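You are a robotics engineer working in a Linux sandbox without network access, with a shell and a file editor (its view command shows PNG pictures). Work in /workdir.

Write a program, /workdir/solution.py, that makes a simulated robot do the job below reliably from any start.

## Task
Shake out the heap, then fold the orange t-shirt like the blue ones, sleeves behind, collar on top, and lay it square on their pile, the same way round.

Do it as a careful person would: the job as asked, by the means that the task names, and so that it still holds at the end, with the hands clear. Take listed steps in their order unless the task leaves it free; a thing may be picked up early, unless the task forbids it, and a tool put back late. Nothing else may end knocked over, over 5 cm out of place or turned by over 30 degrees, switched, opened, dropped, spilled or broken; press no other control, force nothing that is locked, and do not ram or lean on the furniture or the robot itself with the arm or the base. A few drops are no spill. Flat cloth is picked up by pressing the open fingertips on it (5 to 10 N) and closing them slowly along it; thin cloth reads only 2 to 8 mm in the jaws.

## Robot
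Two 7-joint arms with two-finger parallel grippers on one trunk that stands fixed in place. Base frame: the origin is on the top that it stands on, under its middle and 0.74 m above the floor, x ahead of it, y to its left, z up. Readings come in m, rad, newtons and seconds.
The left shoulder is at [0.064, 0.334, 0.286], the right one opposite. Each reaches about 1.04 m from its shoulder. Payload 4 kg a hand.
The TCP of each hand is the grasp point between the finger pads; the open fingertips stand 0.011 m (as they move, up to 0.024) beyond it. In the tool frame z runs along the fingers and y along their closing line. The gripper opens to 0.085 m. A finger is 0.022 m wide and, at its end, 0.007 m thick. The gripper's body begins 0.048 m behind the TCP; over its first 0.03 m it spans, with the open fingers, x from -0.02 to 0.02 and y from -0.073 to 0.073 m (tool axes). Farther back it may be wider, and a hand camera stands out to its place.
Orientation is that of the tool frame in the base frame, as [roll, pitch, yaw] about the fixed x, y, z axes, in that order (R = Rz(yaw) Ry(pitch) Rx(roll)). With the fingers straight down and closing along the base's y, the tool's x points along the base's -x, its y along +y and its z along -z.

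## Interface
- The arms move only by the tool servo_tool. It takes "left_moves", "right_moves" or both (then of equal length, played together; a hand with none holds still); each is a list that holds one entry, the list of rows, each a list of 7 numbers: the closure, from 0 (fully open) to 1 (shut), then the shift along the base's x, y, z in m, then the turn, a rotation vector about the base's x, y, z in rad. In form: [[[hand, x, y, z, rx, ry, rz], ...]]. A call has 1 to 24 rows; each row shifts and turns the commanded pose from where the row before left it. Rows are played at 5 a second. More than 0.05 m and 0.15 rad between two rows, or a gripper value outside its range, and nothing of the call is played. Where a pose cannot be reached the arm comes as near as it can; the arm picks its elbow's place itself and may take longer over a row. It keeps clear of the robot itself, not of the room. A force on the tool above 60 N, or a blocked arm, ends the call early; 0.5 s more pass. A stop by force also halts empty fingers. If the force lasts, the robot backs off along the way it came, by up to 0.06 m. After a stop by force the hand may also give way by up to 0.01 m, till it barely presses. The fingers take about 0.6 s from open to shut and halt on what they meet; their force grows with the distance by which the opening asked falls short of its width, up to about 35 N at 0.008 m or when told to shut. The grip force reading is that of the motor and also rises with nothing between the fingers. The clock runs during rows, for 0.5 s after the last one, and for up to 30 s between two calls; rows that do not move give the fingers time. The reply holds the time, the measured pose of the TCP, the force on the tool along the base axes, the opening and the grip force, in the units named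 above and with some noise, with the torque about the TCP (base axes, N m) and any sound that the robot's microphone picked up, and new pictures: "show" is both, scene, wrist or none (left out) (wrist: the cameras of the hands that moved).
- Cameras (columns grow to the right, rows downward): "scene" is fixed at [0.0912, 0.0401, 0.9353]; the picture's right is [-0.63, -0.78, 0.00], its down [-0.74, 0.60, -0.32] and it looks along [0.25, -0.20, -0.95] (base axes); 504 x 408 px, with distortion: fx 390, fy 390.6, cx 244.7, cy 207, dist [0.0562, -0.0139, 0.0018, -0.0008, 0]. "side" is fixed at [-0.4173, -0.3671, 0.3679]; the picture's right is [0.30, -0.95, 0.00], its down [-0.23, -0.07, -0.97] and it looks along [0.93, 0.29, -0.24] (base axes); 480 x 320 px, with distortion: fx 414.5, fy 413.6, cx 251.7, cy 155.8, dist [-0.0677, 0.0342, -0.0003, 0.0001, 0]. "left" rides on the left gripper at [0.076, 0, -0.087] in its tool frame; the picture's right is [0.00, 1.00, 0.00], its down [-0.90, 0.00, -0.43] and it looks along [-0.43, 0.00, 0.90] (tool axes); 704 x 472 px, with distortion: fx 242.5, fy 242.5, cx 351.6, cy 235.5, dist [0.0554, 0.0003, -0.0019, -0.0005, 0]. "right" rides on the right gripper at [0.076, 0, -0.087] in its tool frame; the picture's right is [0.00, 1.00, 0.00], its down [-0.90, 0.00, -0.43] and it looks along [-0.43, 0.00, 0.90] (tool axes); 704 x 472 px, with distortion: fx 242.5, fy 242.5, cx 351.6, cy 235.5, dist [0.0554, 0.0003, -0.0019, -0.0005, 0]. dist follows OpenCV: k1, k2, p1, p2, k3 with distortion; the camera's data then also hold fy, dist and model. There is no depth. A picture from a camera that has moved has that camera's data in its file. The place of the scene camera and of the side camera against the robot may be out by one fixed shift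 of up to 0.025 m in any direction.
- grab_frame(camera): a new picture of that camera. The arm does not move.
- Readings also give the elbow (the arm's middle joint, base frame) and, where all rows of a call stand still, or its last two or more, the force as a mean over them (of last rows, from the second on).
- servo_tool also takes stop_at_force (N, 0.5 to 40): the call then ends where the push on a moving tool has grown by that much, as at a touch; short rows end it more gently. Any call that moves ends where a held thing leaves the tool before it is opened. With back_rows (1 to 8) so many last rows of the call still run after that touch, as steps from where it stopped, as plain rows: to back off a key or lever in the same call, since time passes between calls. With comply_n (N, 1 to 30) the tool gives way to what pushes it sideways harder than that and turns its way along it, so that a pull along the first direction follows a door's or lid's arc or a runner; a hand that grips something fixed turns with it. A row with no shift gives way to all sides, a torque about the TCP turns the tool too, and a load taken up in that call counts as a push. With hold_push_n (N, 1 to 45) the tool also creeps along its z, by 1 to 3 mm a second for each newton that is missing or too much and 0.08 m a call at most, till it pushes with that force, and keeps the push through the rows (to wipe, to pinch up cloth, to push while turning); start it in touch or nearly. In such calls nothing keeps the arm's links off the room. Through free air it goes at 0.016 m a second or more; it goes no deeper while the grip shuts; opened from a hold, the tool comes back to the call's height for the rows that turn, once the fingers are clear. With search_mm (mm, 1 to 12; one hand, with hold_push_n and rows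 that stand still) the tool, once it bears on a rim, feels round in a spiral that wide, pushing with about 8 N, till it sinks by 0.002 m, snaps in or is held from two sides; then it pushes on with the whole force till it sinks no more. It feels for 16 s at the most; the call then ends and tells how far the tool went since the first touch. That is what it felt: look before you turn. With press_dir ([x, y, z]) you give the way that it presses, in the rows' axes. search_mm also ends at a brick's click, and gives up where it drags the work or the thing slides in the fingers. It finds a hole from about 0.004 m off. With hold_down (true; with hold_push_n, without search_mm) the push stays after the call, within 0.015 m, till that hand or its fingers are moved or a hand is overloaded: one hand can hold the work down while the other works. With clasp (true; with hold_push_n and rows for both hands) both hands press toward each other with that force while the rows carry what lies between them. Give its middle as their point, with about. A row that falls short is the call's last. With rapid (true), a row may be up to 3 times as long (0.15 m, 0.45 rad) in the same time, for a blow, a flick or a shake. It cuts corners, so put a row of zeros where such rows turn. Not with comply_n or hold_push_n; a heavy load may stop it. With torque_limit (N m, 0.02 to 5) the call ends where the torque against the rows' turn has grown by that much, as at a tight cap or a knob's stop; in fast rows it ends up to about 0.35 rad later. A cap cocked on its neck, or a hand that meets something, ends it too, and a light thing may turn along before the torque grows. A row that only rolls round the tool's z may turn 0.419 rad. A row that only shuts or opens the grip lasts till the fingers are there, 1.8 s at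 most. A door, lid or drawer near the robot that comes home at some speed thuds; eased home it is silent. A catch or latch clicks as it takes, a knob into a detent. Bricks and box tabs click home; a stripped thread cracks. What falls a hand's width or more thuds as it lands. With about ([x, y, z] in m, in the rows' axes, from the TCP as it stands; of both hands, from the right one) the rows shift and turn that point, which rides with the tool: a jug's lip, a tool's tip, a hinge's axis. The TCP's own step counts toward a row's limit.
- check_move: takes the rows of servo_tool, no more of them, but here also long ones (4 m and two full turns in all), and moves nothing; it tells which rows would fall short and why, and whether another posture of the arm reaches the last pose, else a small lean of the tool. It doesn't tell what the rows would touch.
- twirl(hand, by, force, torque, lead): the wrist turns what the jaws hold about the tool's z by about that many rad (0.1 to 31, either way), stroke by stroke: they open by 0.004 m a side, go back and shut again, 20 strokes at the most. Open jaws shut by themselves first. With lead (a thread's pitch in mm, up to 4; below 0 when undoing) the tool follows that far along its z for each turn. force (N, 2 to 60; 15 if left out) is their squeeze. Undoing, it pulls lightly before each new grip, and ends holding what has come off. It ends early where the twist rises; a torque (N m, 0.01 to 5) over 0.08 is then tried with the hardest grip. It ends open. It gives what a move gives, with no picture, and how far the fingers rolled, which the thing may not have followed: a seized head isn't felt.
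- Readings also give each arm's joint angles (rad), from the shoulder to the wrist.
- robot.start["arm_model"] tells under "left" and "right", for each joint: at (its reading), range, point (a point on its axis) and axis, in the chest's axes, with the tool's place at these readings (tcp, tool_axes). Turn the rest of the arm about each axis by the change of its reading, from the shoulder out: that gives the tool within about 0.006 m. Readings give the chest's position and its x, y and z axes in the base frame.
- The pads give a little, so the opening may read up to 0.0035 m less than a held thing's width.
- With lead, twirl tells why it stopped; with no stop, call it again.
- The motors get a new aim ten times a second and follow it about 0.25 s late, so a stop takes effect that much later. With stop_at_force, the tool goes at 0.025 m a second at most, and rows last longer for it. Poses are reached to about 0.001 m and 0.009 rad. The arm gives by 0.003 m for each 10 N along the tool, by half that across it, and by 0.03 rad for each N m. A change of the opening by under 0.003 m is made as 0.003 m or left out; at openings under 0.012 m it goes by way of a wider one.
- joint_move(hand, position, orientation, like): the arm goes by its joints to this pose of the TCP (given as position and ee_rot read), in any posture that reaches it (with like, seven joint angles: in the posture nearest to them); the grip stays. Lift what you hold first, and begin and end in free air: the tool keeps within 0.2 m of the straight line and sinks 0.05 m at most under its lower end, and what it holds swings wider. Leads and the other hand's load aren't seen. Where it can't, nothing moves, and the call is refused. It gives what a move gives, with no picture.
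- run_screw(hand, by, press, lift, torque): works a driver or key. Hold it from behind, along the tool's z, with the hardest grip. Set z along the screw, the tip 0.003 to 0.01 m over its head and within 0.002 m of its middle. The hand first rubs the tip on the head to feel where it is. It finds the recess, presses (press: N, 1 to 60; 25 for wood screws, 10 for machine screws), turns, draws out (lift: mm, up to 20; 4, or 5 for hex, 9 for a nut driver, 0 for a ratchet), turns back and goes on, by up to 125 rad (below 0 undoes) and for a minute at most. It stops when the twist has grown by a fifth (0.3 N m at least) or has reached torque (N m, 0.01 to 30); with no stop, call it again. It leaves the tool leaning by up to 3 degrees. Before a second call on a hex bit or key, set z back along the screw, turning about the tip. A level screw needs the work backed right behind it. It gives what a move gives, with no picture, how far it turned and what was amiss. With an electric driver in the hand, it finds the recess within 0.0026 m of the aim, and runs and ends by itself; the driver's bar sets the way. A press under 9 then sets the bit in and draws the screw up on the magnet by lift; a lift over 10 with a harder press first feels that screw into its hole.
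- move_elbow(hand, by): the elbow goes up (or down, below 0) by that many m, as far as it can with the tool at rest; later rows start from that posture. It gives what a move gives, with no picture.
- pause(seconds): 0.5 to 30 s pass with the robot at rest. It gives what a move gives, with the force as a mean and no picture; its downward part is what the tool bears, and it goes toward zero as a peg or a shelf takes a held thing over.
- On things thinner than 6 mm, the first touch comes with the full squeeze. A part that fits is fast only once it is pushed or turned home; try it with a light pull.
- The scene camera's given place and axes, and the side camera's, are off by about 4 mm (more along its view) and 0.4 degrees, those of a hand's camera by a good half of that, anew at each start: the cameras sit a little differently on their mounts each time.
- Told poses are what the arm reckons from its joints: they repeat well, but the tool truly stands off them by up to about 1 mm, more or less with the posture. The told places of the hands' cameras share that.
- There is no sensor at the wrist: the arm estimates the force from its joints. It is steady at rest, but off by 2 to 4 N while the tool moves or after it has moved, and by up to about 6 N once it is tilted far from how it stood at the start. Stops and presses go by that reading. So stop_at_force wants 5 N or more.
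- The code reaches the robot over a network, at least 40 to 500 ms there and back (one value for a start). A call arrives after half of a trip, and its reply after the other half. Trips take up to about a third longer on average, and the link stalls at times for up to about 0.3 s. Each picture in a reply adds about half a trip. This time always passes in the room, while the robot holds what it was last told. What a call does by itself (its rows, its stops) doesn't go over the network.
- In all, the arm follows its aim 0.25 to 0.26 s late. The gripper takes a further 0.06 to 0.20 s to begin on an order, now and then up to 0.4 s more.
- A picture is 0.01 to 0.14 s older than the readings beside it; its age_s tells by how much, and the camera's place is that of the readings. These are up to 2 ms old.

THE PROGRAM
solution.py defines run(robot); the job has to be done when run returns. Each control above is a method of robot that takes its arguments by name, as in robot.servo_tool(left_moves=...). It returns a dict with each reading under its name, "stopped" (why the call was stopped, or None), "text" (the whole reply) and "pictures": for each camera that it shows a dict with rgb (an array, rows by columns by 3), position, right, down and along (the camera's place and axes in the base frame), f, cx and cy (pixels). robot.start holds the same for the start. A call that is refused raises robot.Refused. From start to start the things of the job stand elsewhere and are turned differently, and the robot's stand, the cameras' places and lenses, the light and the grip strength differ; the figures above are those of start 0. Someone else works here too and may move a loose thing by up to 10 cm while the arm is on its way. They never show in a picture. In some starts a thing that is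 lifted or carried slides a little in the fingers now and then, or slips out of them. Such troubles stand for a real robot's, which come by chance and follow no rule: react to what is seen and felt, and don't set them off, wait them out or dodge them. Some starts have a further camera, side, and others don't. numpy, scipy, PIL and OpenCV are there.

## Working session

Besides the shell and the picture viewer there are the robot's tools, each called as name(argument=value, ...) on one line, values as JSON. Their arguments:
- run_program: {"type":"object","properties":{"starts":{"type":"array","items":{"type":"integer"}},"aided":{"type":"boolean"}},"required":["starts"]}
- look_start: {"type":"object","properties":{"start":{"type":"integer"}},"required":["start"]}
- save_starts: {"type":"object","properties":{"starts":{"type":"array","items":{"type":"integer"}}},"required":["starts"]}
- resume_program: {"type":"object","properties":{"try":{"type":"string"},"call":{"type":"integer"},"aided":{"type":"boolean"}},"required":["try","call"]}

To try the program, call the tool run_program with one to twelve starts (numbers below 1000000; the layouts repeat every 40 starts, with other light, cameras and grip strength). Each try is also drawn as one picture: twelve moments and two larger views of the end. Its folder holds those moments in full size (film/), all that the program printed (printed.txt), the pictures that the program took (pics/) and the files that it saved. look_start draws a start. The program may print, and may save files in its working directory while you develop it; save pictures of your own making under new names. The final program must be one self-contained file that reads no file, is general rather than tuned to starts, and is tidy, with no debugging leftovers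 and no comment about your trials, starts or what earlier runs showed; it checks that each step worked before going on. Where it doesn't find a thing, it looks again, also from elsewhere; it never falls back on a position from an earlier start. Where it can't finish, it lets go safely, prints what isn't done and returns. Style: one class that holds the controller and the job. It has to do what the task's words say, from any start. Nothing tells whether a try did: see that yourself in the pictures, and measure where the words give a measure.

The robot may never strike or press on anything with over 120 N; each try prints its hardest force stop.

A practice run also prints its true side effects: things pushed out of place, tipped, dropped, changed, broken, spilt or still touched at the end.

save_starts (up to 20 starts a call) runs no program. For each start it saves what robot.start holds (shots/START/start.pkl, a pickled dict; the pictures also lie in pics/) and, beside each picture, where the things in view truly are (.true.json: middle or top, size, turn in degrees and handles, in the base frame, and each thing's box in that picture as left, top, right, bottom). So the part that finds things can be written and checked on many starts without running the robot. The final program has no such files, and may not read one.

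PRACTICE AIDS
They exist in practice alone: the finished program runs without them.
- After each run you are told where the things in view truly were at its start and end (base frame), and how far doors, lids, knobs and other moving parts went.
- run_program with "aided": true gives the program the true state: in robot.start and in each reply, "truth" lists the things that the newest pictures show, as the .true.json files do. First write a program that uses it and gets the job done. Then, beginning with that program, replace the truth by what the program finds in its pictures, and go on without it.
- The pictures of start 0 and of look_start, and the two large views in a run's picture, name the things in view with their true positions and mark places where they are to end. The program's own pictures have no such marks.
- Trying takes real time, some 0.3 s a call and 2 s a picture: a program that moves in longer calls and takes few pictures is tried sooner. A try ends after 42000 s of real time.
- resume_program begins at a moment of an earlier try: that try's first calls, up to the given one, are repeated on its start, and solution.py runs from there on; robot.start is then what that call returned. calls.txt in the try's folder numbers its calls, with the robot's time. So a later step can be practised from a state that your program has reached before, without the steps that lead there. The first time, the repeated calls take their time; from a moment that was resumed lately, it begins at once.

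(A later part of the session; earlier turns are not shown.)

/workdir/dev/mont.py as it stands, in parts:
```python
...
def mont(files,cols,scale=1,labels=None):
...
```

View /workdir/v/sc0.png

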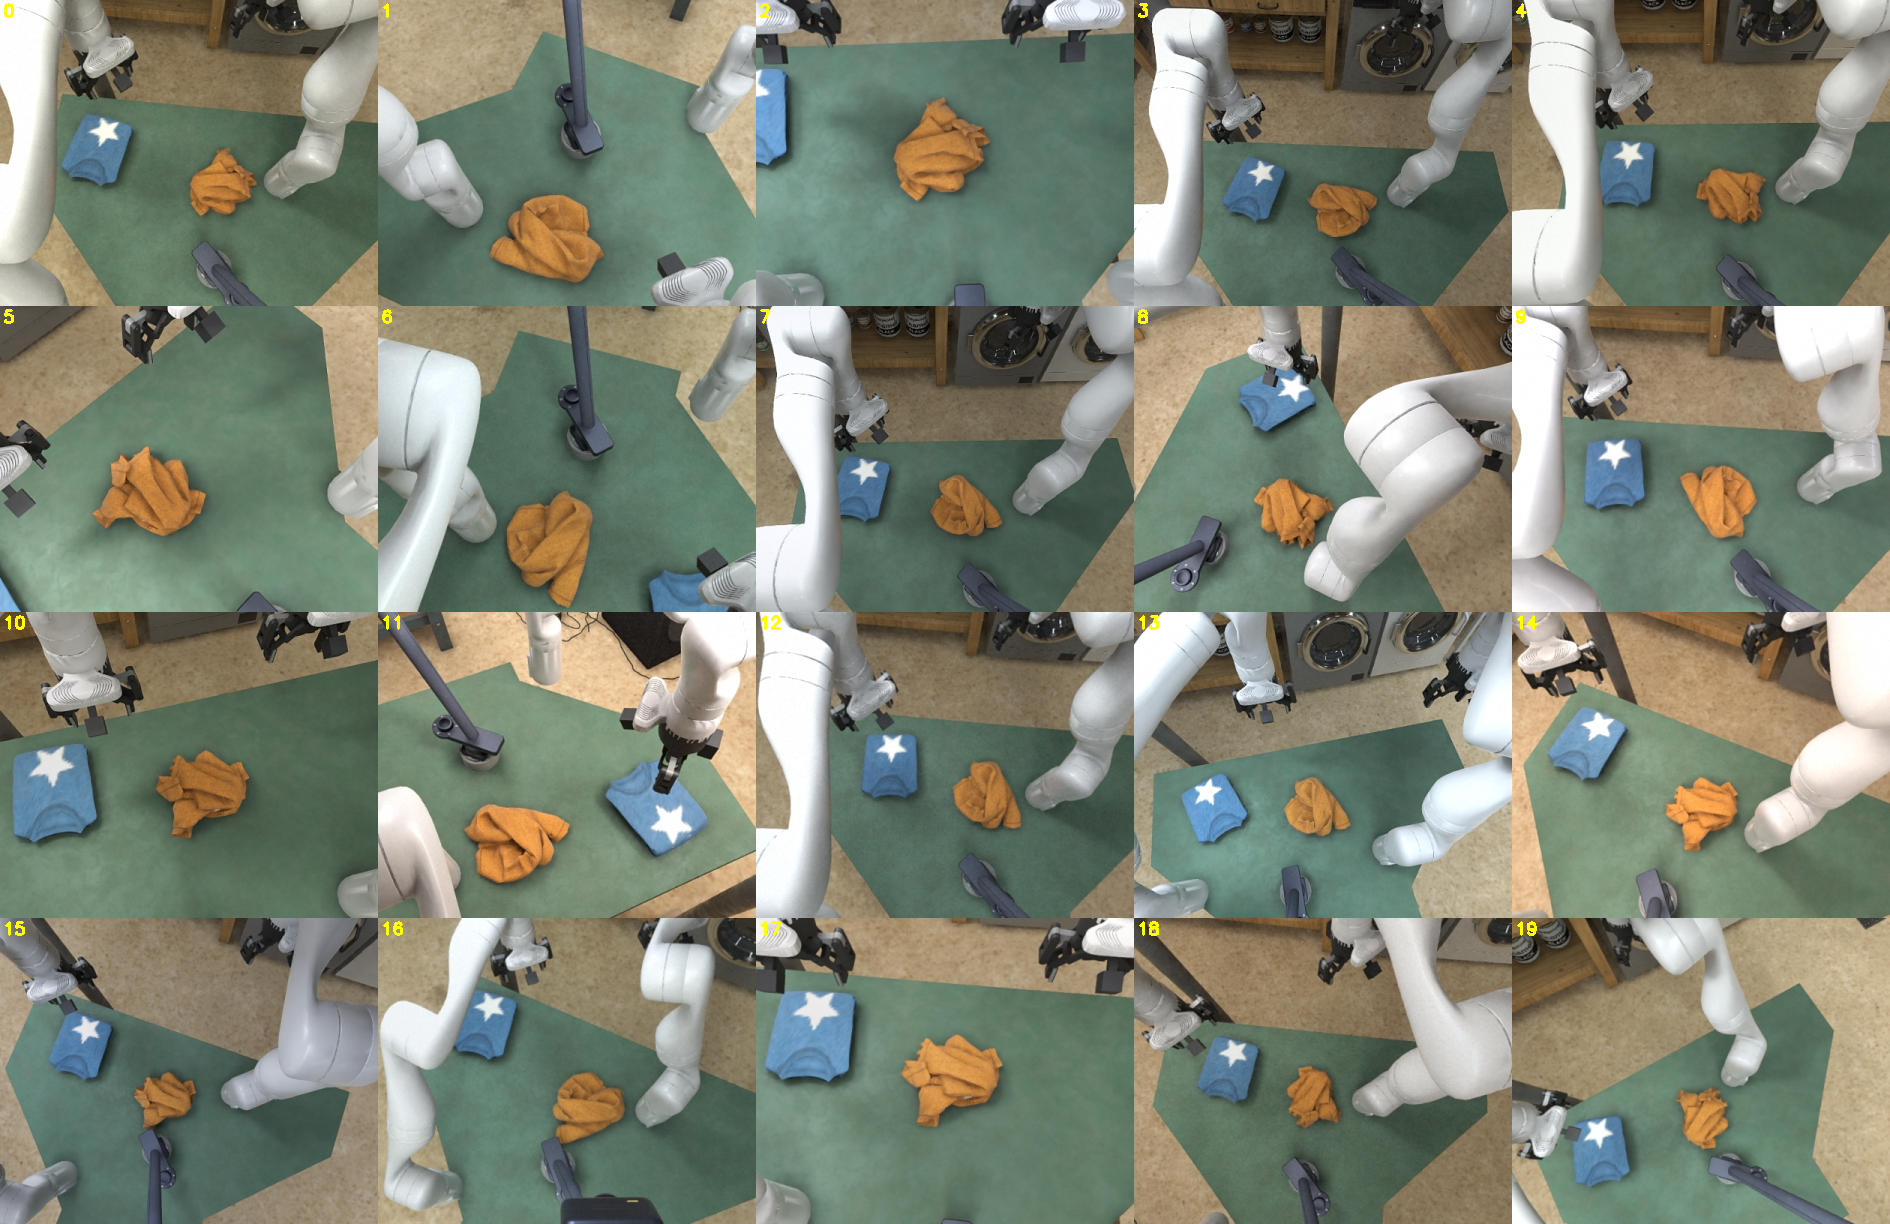

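View /workdir/v/sc1.png

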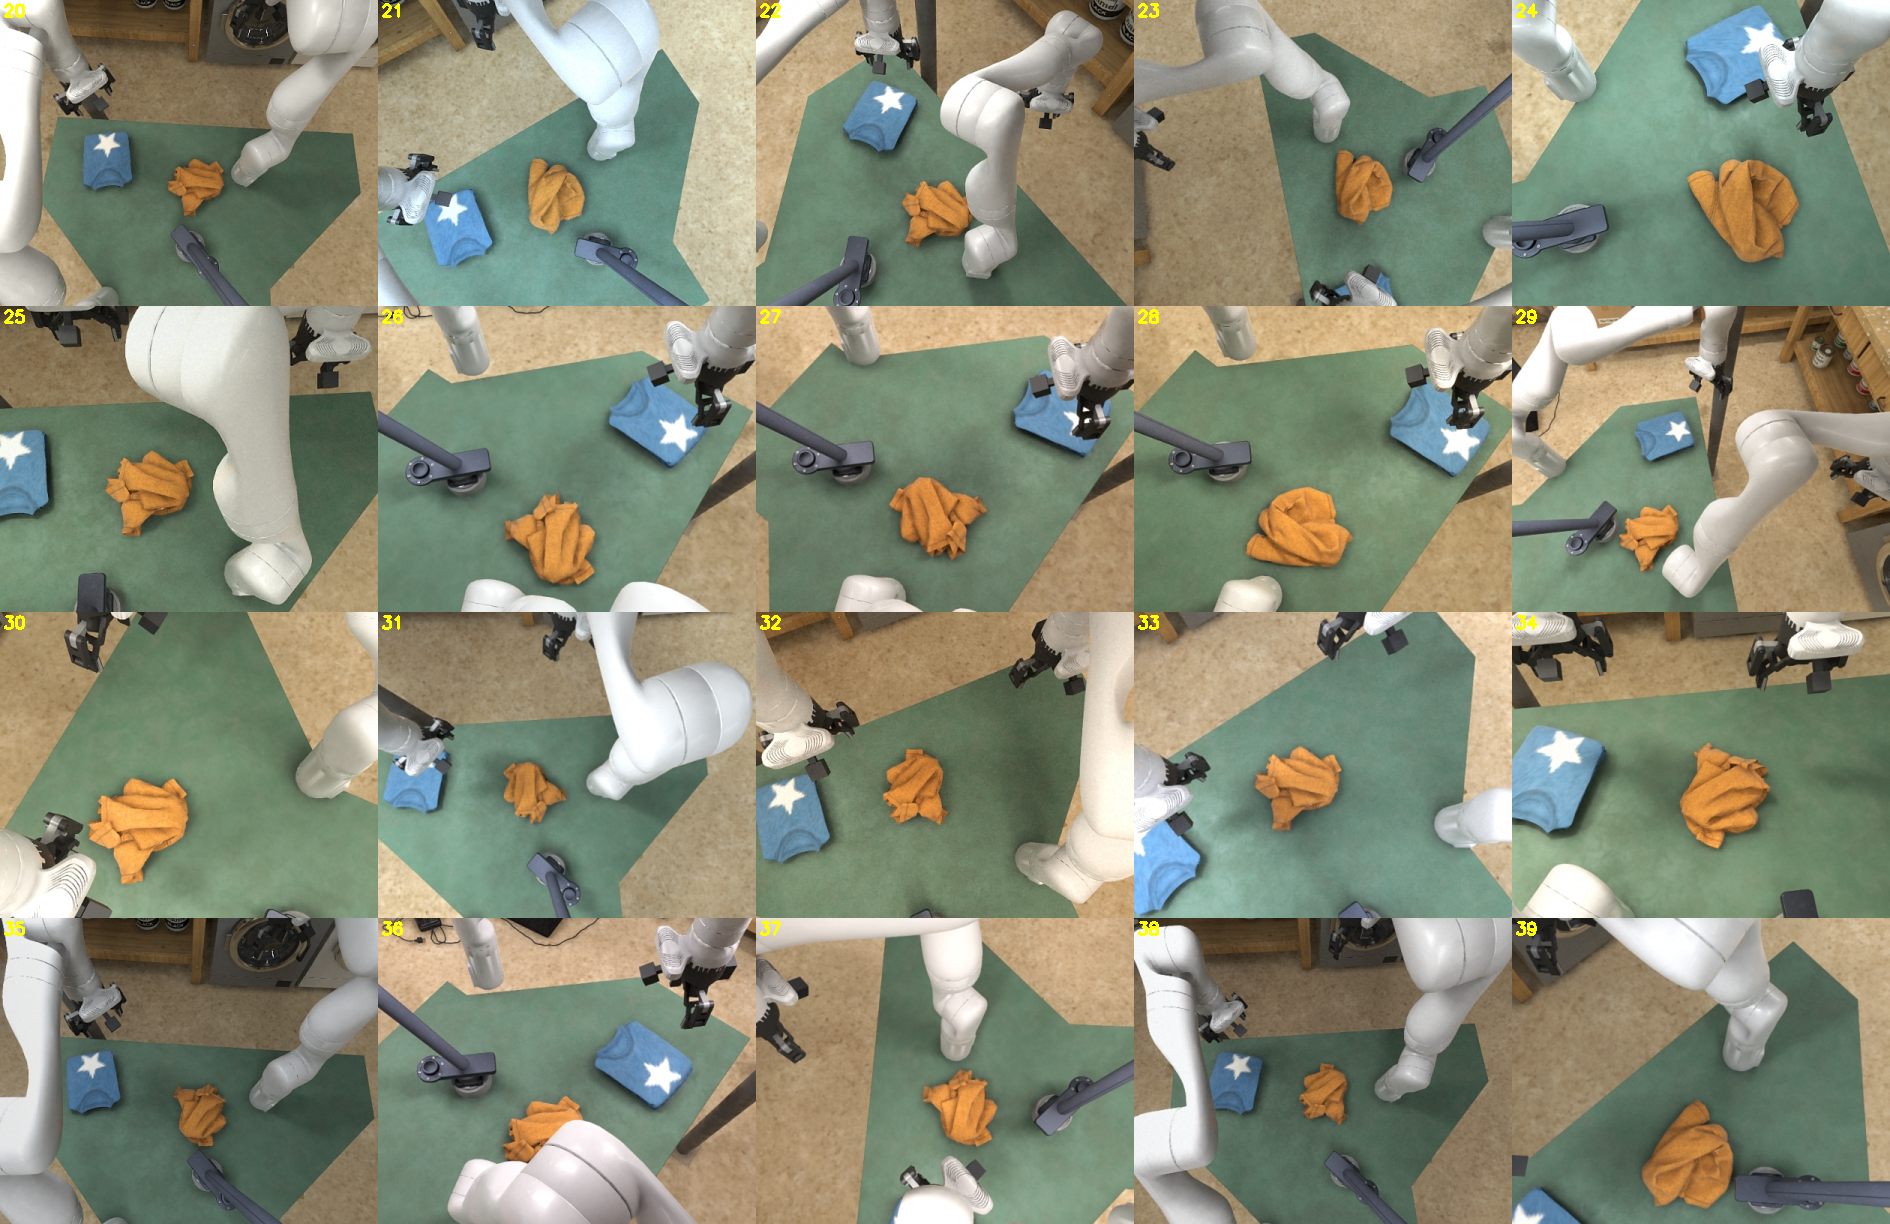

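```bash
cd /workdir/dev; cat > geo.py <<'E'
import cv2,numpy as np,pickle,json
def project(p,P):
    P=np.asarray(P,float)
    d=P-np.asarray(p['position'])
    z=d@np.asarray(p['along']); zz=np.maximum(z,1e-6)
    x=d@np.asarray(p['right'])/zz; y=d@np.asarray(p['down'])/zz
    k1,k2,p1,p2,k3=p.get('dist',[0]*5)
    r2=x*x+y*y
    ok=(z>0.01)&(r2<4)
    r2=np.minimum(r2,4)
    s=1+k1*r2+k2*r2*r2+k3*r2**3
    u=(x*s+2*p1*x*y+p2*(r2+2*x*x))*p['f']+p['cx']
    v=(y*s+p1*(r2+2*y*y)+2*p2*x*y)*p.get('fy',p['f'])+p['cy']
    return np.where(ok,u,-1e3),np.where(ok,v,-1e3)
def top(p,x0=-0.5,x1=0.9,y0=-0.9,y1=0.9,res=0.004,z=0):
    xs=np.arange(x1,x0,-res);ys=np.arange(y1,y0,-res)
    X,Y=np.meshgrid(xs,ys,indexing='ij')
    u,v=project(p,np.stack([X,Y,np.full_like(X,z)],-1))
    h,w=p['rgb'].shape[:2]
    ok=(u>=0)&(u<w-1)&(v>=0)&(v<h-1)
    return cv2.remap(p['rgb'],u.astype('f4'),v.astype('f4'),cv2.INTER_LINEAR),ok
def loadpic(f):
    p=json.load(open(f.replace('.png','.json')))
    p['rgb']=cv2.imread(f)[...,::-1].copy()
    for k in ('position','right','down','along','dist'): p[k]=np.array(p[k],float)
    return p
E
python3 -c "
from geo import *; from mont import *
ims=[]
for i in range(40):
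    s=pickle.load(open(f'../shots/{i}/start.pkl','rb'))
    out=None;best=None
    for c in ['side','right','left','scene']:
        im,ok=top(s['pictures'][c],res=0.005)
        hsv=cv2.cvtColor(im,cv2.COLOR_RGB2HSV)
        g=(hsv[...,0]>40)&(hsv[...,0]<115)&(hsv[...,1]>50)&(hsv[...,2]>35)|((hsv[...,0]<22)&(hsv[...,1]>170)&(c=='scene'))
        sc=ok*(1+g*2*(c!='side')+(c=='scene')*0.5-0.5*(c=='side')+g*1.2*(c=='side'))
        if out is None: out=im;best=sc
        else:
            m=sc>best; out[m]=im[m];best=np.maximum(best,sc)
    out=out[...,::-1].copy()
    for x in np.arange(-0.4,0.9,0.2): cv2.line(out,(0,int((0.9-x)/.005)),(400,int((0.9-x)/.005)),(255,255,255) if abs(x)<.01 else (90,90,90),1)
    for y in np.arange(-0.8,0.9,0.2): cv2.line(out,(int((0.9-y)/.005),0),(int((0.9-y)/.005),400),(255,255,255) if abs(y)<.01 else (90,90,90),1)
    for y in (.33,-.33): cv2.circle(out,(int((0.9-y)/.005),int((0.9-.06)/.005)),10,(0,0,255),2)
    ims.append(out)
for k in range(2): cv2.imwrite(f'../v/top{k}.png',mont(ims[k*20:k*20+20],5,1,list(range(k*20,k*20+20))))
"
```

```text
(no output)
```

View /workdir/v/top0.png

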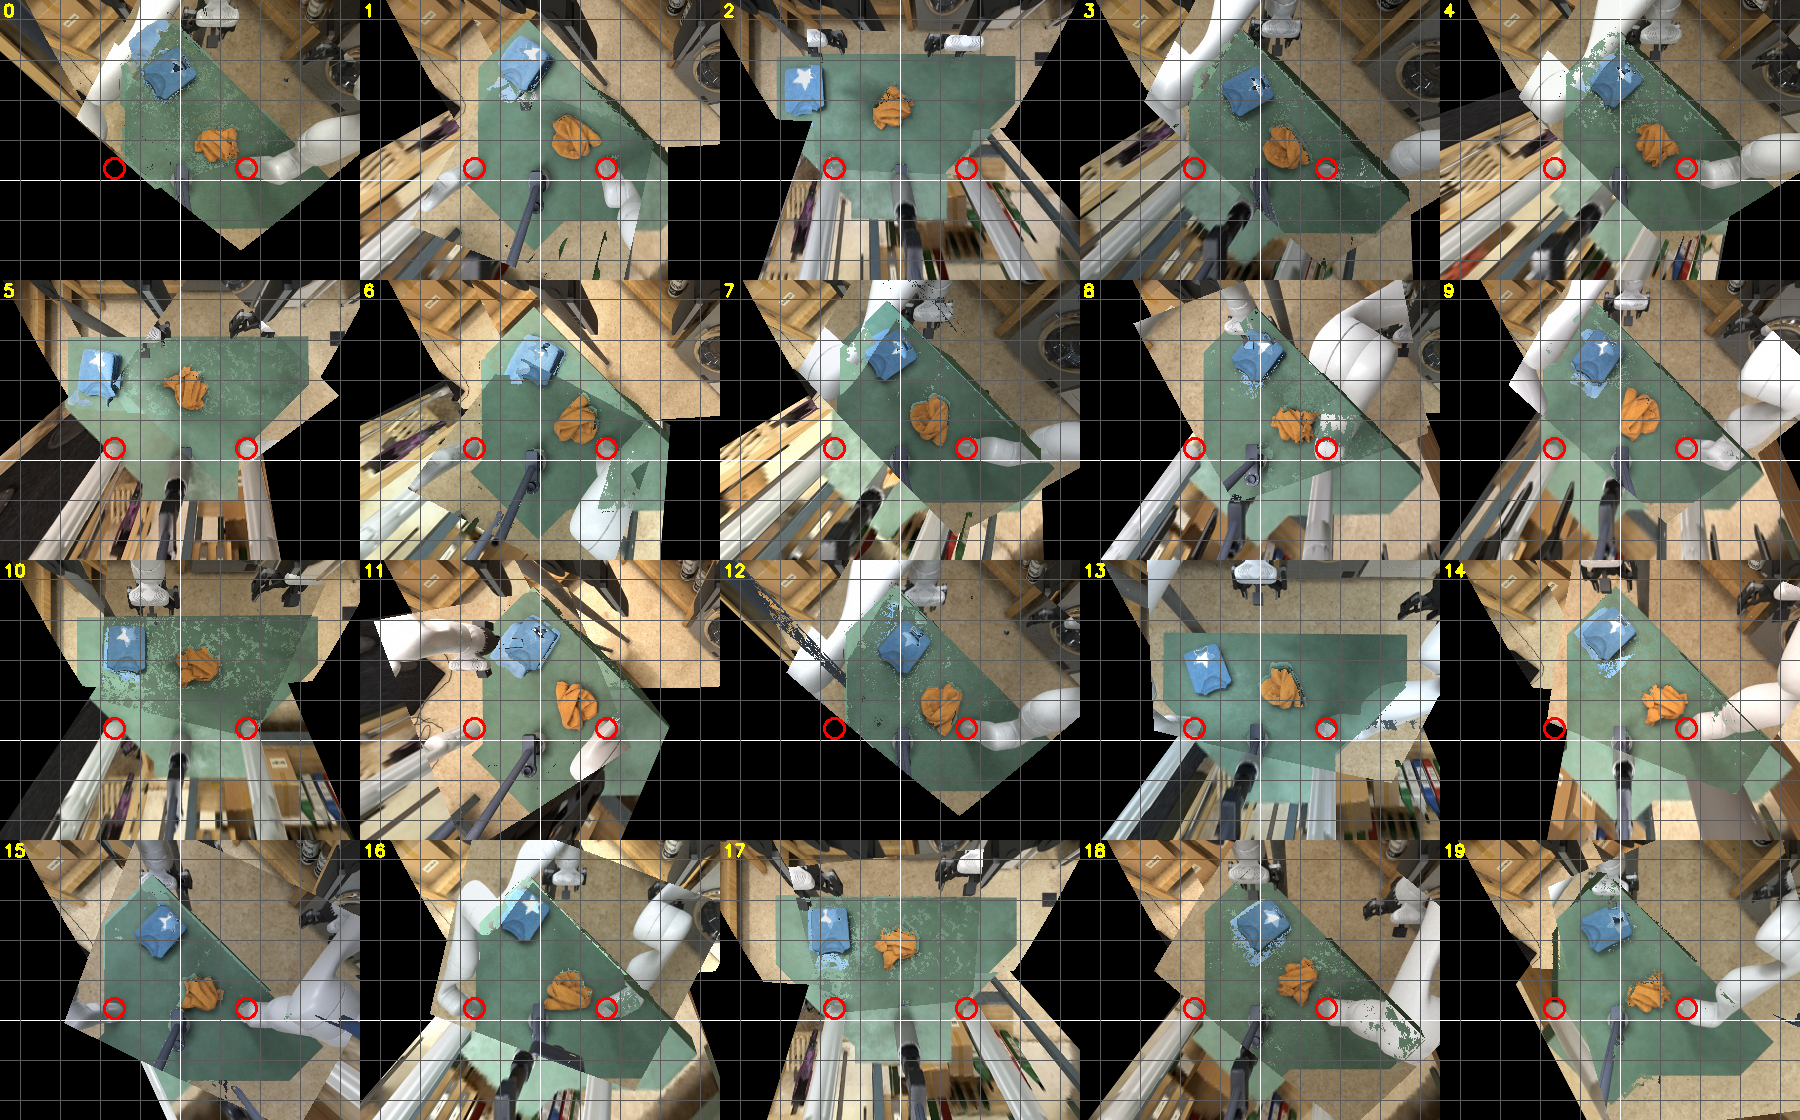

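View /workdir/v/top1.png

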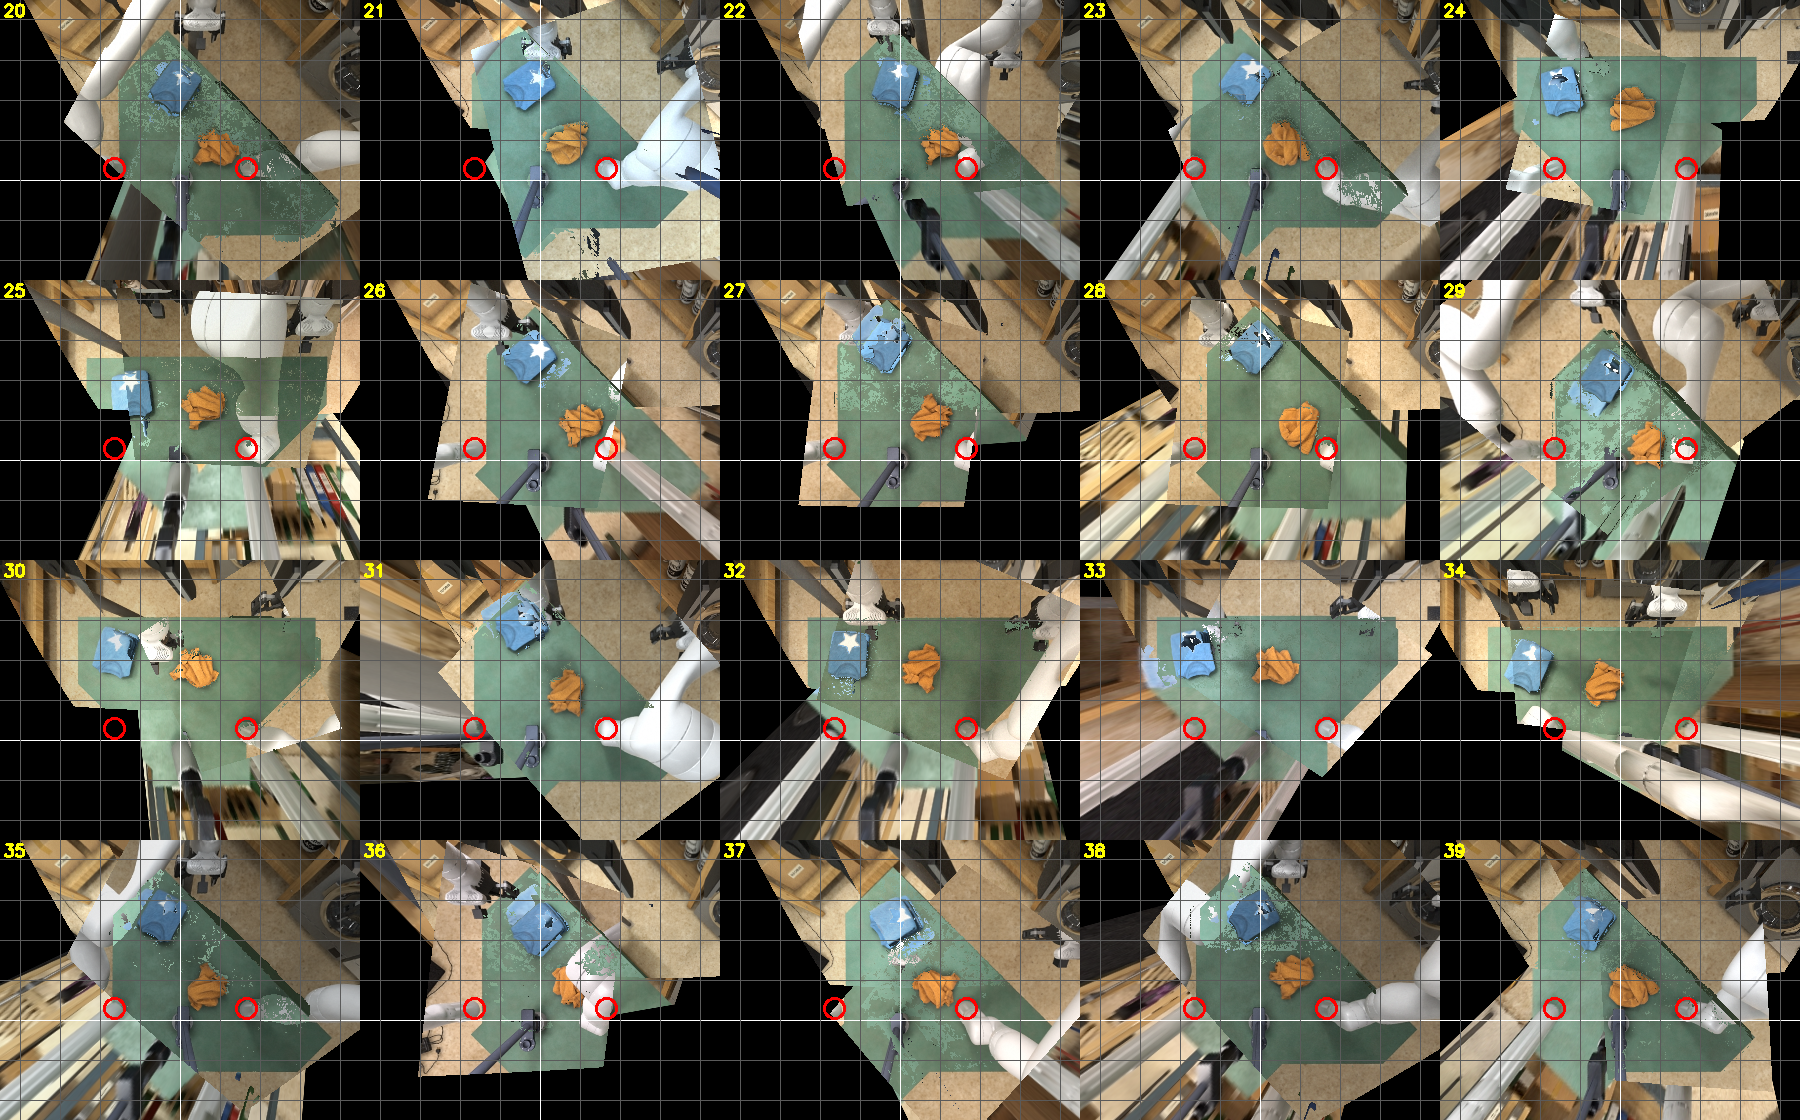

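```bash
cd /workdir; cat > dev/base.py <<'E'
import time, json, pickle
import cv2
import numpy as np
from scipy.spatial.transform import Rotation as Rot

HANDS = ("left", "right")

def down(yaw=0.0):
    return Rot.from_euler("z", yaw) * Rot.from_euler("xyz", [np.pi, 0, np.pi])

def frame(z, y):
    z = np.asarray(z, float); z = z / np.linalg.norm(z)
    y = np.asarray(y, float); y = y - z * (y @ z); y /= np.linalg.norm(y)
    return Rot.from_matrix(np.column_stack([np.cross(y, z), y, z]))

class Base:
    def __init__(self, robot):
        self.robot = robot
        self.last = robot.start
        self.grip = {h: (0.0 if robot.start[h + "_grip_width"] > 0.06 else 1.0) for h in HANDS}
        self.t0 = time.time()
    def pos(self, h): return np.array(self.last[h + "_position"], float)
    def rot(self, h): return Rot.from_euler("xyz", self.last[h + "_ee_rot"])
    def rows(self, rows, **kw):
        self.last = self.robot.servo_tool(**{h + "_moves": [[list(map(float, r)) for r in v]] for h, v in rows.items()}, **kw)
        for h, v in rows.items(): self.grip[h] = v[-1][0]
        if self.last["stopped"]: print("  stopped:", self.last["stopped"])
        return self.last
    def move(self, goals, step=0.045, turn=0.14, **kw):
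        d = {}
        n = 1
        for h, (p, r) in goals.items():
            dp = np.array(p, float) - self.pos(h) if p is not None else np.zeros(3)
            dr = (r * self.rot(h).inv()).as_rotvec() if r is not None else np.zeros(3)
            d[h] = np.r_[dp, dr]
            n = max(n, int(np.ceil(np.linalg.norm(dp) / step)), int(np.ceil(np.linalg.norm(dr) / turn)))
        for i in range(0, n, 24):
            self.rows({h: [np.r_[self.grip[h], v / n]] * min(24, n - i) for h, v in d.items()}, **kw)
            if self.last["stopped"]: break
        return self.last
    def jaws(self, c, n=1, **kw):
        return self.rows({h: [[self.grip[h] + (v - self.grip[h]) * (i + 1) / n, 0, 0, 0, 0, 0, 0] for i in range(n)] for h, v in c.items()}, **kw)
    def snap(self, *cams):
        out = []
        for c in cams:
            r = self.robot.grab_frame(camera=c)
            out.append(r["pictures"][c])
            for t in r.get("truth", []):
                if "orange" in t["name"] and c == cams[0]: print("   truth", {k: v for k, v in t.items() if k not in ("name", "box")})
        return out
    def say(self, tag):
        L = self.last
        print(f"[{L['t']:.1f} / {time.time()-self.t0:.0f}s] {tag}", *[f"{h[0]} {L[h+'_position']} F{L[h+'_force']} w{L[h+'_grip_width']}" for h in HANDS], flush=True)
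E
cat > dev/e1.py <<'E'
def run(robot):
    b = Base(robot)
    print(robot.start.get("truth"))
    b.move({"left": ([0.50, 0.27, 0.12], down(0)), "right": ([0.40, -0.25, 0.2], down(0))})
    b.say("look"); b.snap("left")
    print(b.last["text"])
    b.move({"left": ([0.40, 0.35, 0.3], down(0)), "right": ([0.367, -0.068, 0.14], down(0))})
    b.say("above"); b.snap("right")
    b.move({"right": ([0.367, -0.068, 0.045], down(0))})
    b.say("down"); b.snap("right")
    b.jaws({"right": 1}, 4)
    b.say("shut")
    b.move({"right": ([0.367, -0.068, 0.6], down(0))})
    b.say("up")
    b.move({"left": ([0.37, 0.25, 0.3], frame([0, -1, -0.0], [1, 0, 0]))})
    b.say("look"); b.snap("left", "side", "scene", "right")
E
cat dev/base.py dev/e1.py > solution.py
```

```text
(no output)
```

run_program(starts=[10], aided=true)

```text
start 10: the program ran to its end; ended at 23 s after 13 calls; force stops 0; side effects: child tee is still touched; picture: runs/003_start10/film.png
truly, at the start (base frame, m): orange t-shirt middle [0.367, -0.068, 0.028], its own corners (two of the hem, then the upper outer ends) [[0.416, -0.112, 0.002], [0.428, -0.021, 0.002], [0.413, 0.016, 0.001], [0.37, -0.161, 0.001]], the middle of its top edge [0.287, -0.005, 0.002], 21% lying open; folded blue t-shirt middle [0.445, 0.266, 0.031], turned 87.0 degrees; folded blue t-shirt middle [0.446, 0.278, 0.01], turned 84.0 degrees
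truly, at the end (base frame, m): orange t-shirt middle [0.369, -0.069, 0.46], its own corners (two of the hem, then the upper outer ends) [[0.407, -0.073, 0.393], [0.427, -0.034, 0.455], [0.393, -0.001, 0.41], [0.377, -0.095, 0.328]], the middle of its top edge [0.313, -0.025, 0.383], 14% lying open; folded blue t-shirt middle [0.445, 0.266, 0.031], turned 87.0 degrees; folded blue t-shirt middle [0.446, 0.278, 0.01], turned 84.0 degrees
, 'lies_open': 0.21, 'neck': [0.287, -0.005, 0.002]}
t: 2.1
left_position: [0.5002, 0.2707, 0.1198]
left_ee_rot: [-3.14, 0.0, 3.141]
left_force: [-0.9, -0.5, -0.1]
left_moment: [0.06, -0.25, 0.1]
left_grip_width: 0.0851
left_finger_force: 0.1
left_joint angles: [-0.176, 0.593, -0.454, 1.78, 0.332, 0.843, 2.709]
left_elbow: [0.288, 0.3771, 0.6363]
right_position: [0.3998, -0.2499, 0.2002]
right_ee_rot: [3.142, 0.002, -3.141]
right_force: [0.8, 0.8, -0.7]
right_moment: [-0.02, 0.06, 0.1]
right_grip_width: 0.0851
right_finger_force: 0.1
right_joint angles: [-0.675, 0.572, -1.321, 1.948, 0.623, 1.121, 2.238]
right_elbow: [0.2272, -0.4771, 0.643]
left joints allow a turn about the tool's z of: [1.047, -6.283]
right joints allow a turn about the tool's z of: [5.934, -1.571]
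chest position: [-0.0, -0.0, 0.2857]
chest axes: [[1.0, 0.0, 0.0], [0.0, 1.0, 0.0], [0.0, 0.0, 1.0]]
[5.2 / 12s] above l [0.4003, 0.3498, 0.2998] F[-0.9, -0.2, -0.1] w0.0851 r [0.3682, -0.0683, 0.1409] F[-0.2, -0.5, -0.5] w0.0851
   truth {'centre': [0.367, -0.068, 0.028], 'corners': [[0.284, 0.027, 0.007], [0.319, -0.155, 0.038], [0.414, -0.178, 0.012], [0.43, 0.024, 0.011]], 'top_z': 0.073, 'own_corners': [[0.416, -0.112, 0.002], [0.428, -0.021, 0.002], [0.413, 0.016, 0.001], [0.37, -0.161, 0.001]], 'lies_open': 0.21, 'neck': [0.287, -0.005, 0.002]}
[7.0 / 24s] down l [0.4003, 0.3498, 0.2999] F[-0.8, -0.2, -0.3] w0.0851 r [0.3659, -0.0681, 0.0442] F[0.5, 0.5, -0.2] w0.0851
   truth {'centre': [0.367, -0.067, 0.024], 'corners': [[0.285, 0.027, 0.007], [0.32, -0.155, 0.036], [0.414, -0.178, 0.013], [0.432, 0.024, 0.01]], 'top_z': 0.067, 'own_corners': [[0.416, -0.112, 0.002], [0.429, -0.021, 0.002], [0.413, 0.016, 0.001], [0.37, -0.161, 0.001]], 'lies_open': 0.21, 'neck': [0.287, -0.004, 0.002]}
[11.2 / 137s] shut l [0.4003, 0.3499, 0.2998] F[-0.9, 0.0, -0.1] w0.0851 r [0.3662, -0.0683, 0.0451] F[1.2, -0.5, 0.5] w0.0129
[16.7 / 305s] up l [0.4004, 0.3498, 0.2998] F[-0.9, -0.1, -0.2] w0.0851 r [0.3678, -0.0676, 0.5181] F[0.8, 0.2, -2.3] w0.0126
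[21.0 / 412s] look l [0.3743, 0.2622, 0.3003] F[-1.5, 2.6, -1.0] w0.0851 r [0.3679, -0.0678, 0.5181] F[1.0, 0.3, -2.5] w0.0126
   truth {'centre': [0.369, -0.069, 0.46], 'corners': [[0.301, 0.004, 0.396], [0.316, -0.124, 0.466], [0.431, -0.139, 0.389], [0.451, -0.027, 0.476]], 'top_z': 0.539, 'own_corners': [[0.407, -0.073, 0.393], [0.427, -0.034, 0.455], [0.393, -0.001, 0.41], [0.377, -0.095, 0.328]], 'lies_open': 0.14, 'neck': [0.313, -0.025, 0.383]}
```

```bash
cd /workdir; ls -R runs/003_start10 | head -50; cat runs/003_start10/calls.txt; which gcc g++ cc clang tcc rustc go as ld make; python3 -V; pip list 2>/dev/null; lscpu | head -20
```

```text
runs/003_start10:
calls.txt
film
film.png
pics
printed.txt
solution.py

runs/003_start10/film:
00_0s.png
01_5s.png
02_5s.png
03_11s.png
04_11s.png
05_17s.png
06_17s.png
07_22s.png
08_22s.png
09_22s.png
10_22s.png
11_23s.png

runs/003_start10/pics:
000_left.json
000_left.png
000_right.json
000_right.png
000_scene.json
000_scene.png
000_side.json
000_side.png
002_left.json
002_left.png
005_right.json
005_right.png
007_right.json
007_right.png
013_left.json
013_left.png
014_side.json
014_side.png
016_scene.json
016_scene.png
017_right.json
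017_right.png
1 2.1 s servo_tool
2 2.4 s grab_frame
3 5.2 s servo_tool
4 5.5 s grab_frame
5 7.0 s servo_tool
6 7.2 s grab_frame
7 11.2 s servo_tool
8 16.7 s servo_tool
9 21.0 s servo_tool
10 21.4 s grab_frame
11 21.8 s grab_frame
12 22.3 s grab_frame
13 22.6 s grab_frame
Python 3.13.15which: no gcc in (/usr/local/sbin:/usr/local/bin:/usr/sbin:/usr/bin:/sbin:/bin)
which: no g++ in (/usr/local/sbin:/usr/local/bin:/usr/sbin:/usr/bin:/sbin:/bin)
which: no cc in (/usr/local/sbin:/usr/local/bin:/usr/sbin:/usr/bin:/sbin:/bin)
which: no clang in (/usr/local/sbin:/usr/local/bin:/usr/sbin:/usr/bin:/sbin:/bin)
which: no tcc in (/usr/local/sbin:/usr/local/bin:/usr/sbin:/usr/bin:/sbin:/bin)
which: no rustc in (/usr/local/sbin:/usr/local/bin:/usr/sbin:/usr/bin:/sbin:/bin)
which: no go in (/usr/local/sbin:/usr/local/bin:/usr/sbin:/usr/bin:/sbin:/bin)
which: no as in (/usr/local/sbin:/usr/local/bin:/usr/sbin:/usr/bin:/sbin:/bin)
which: no ld in (/usr/local/sbin:/usr/local/bin:/usr/sbin:/usr/bin:/sbin:/bin)
which: no make in (/usr/local/sbin:/usr/local/bin:/usr/sbin:/usr/bin:/sbin:/bin)
bash: lscpu: command not found
```

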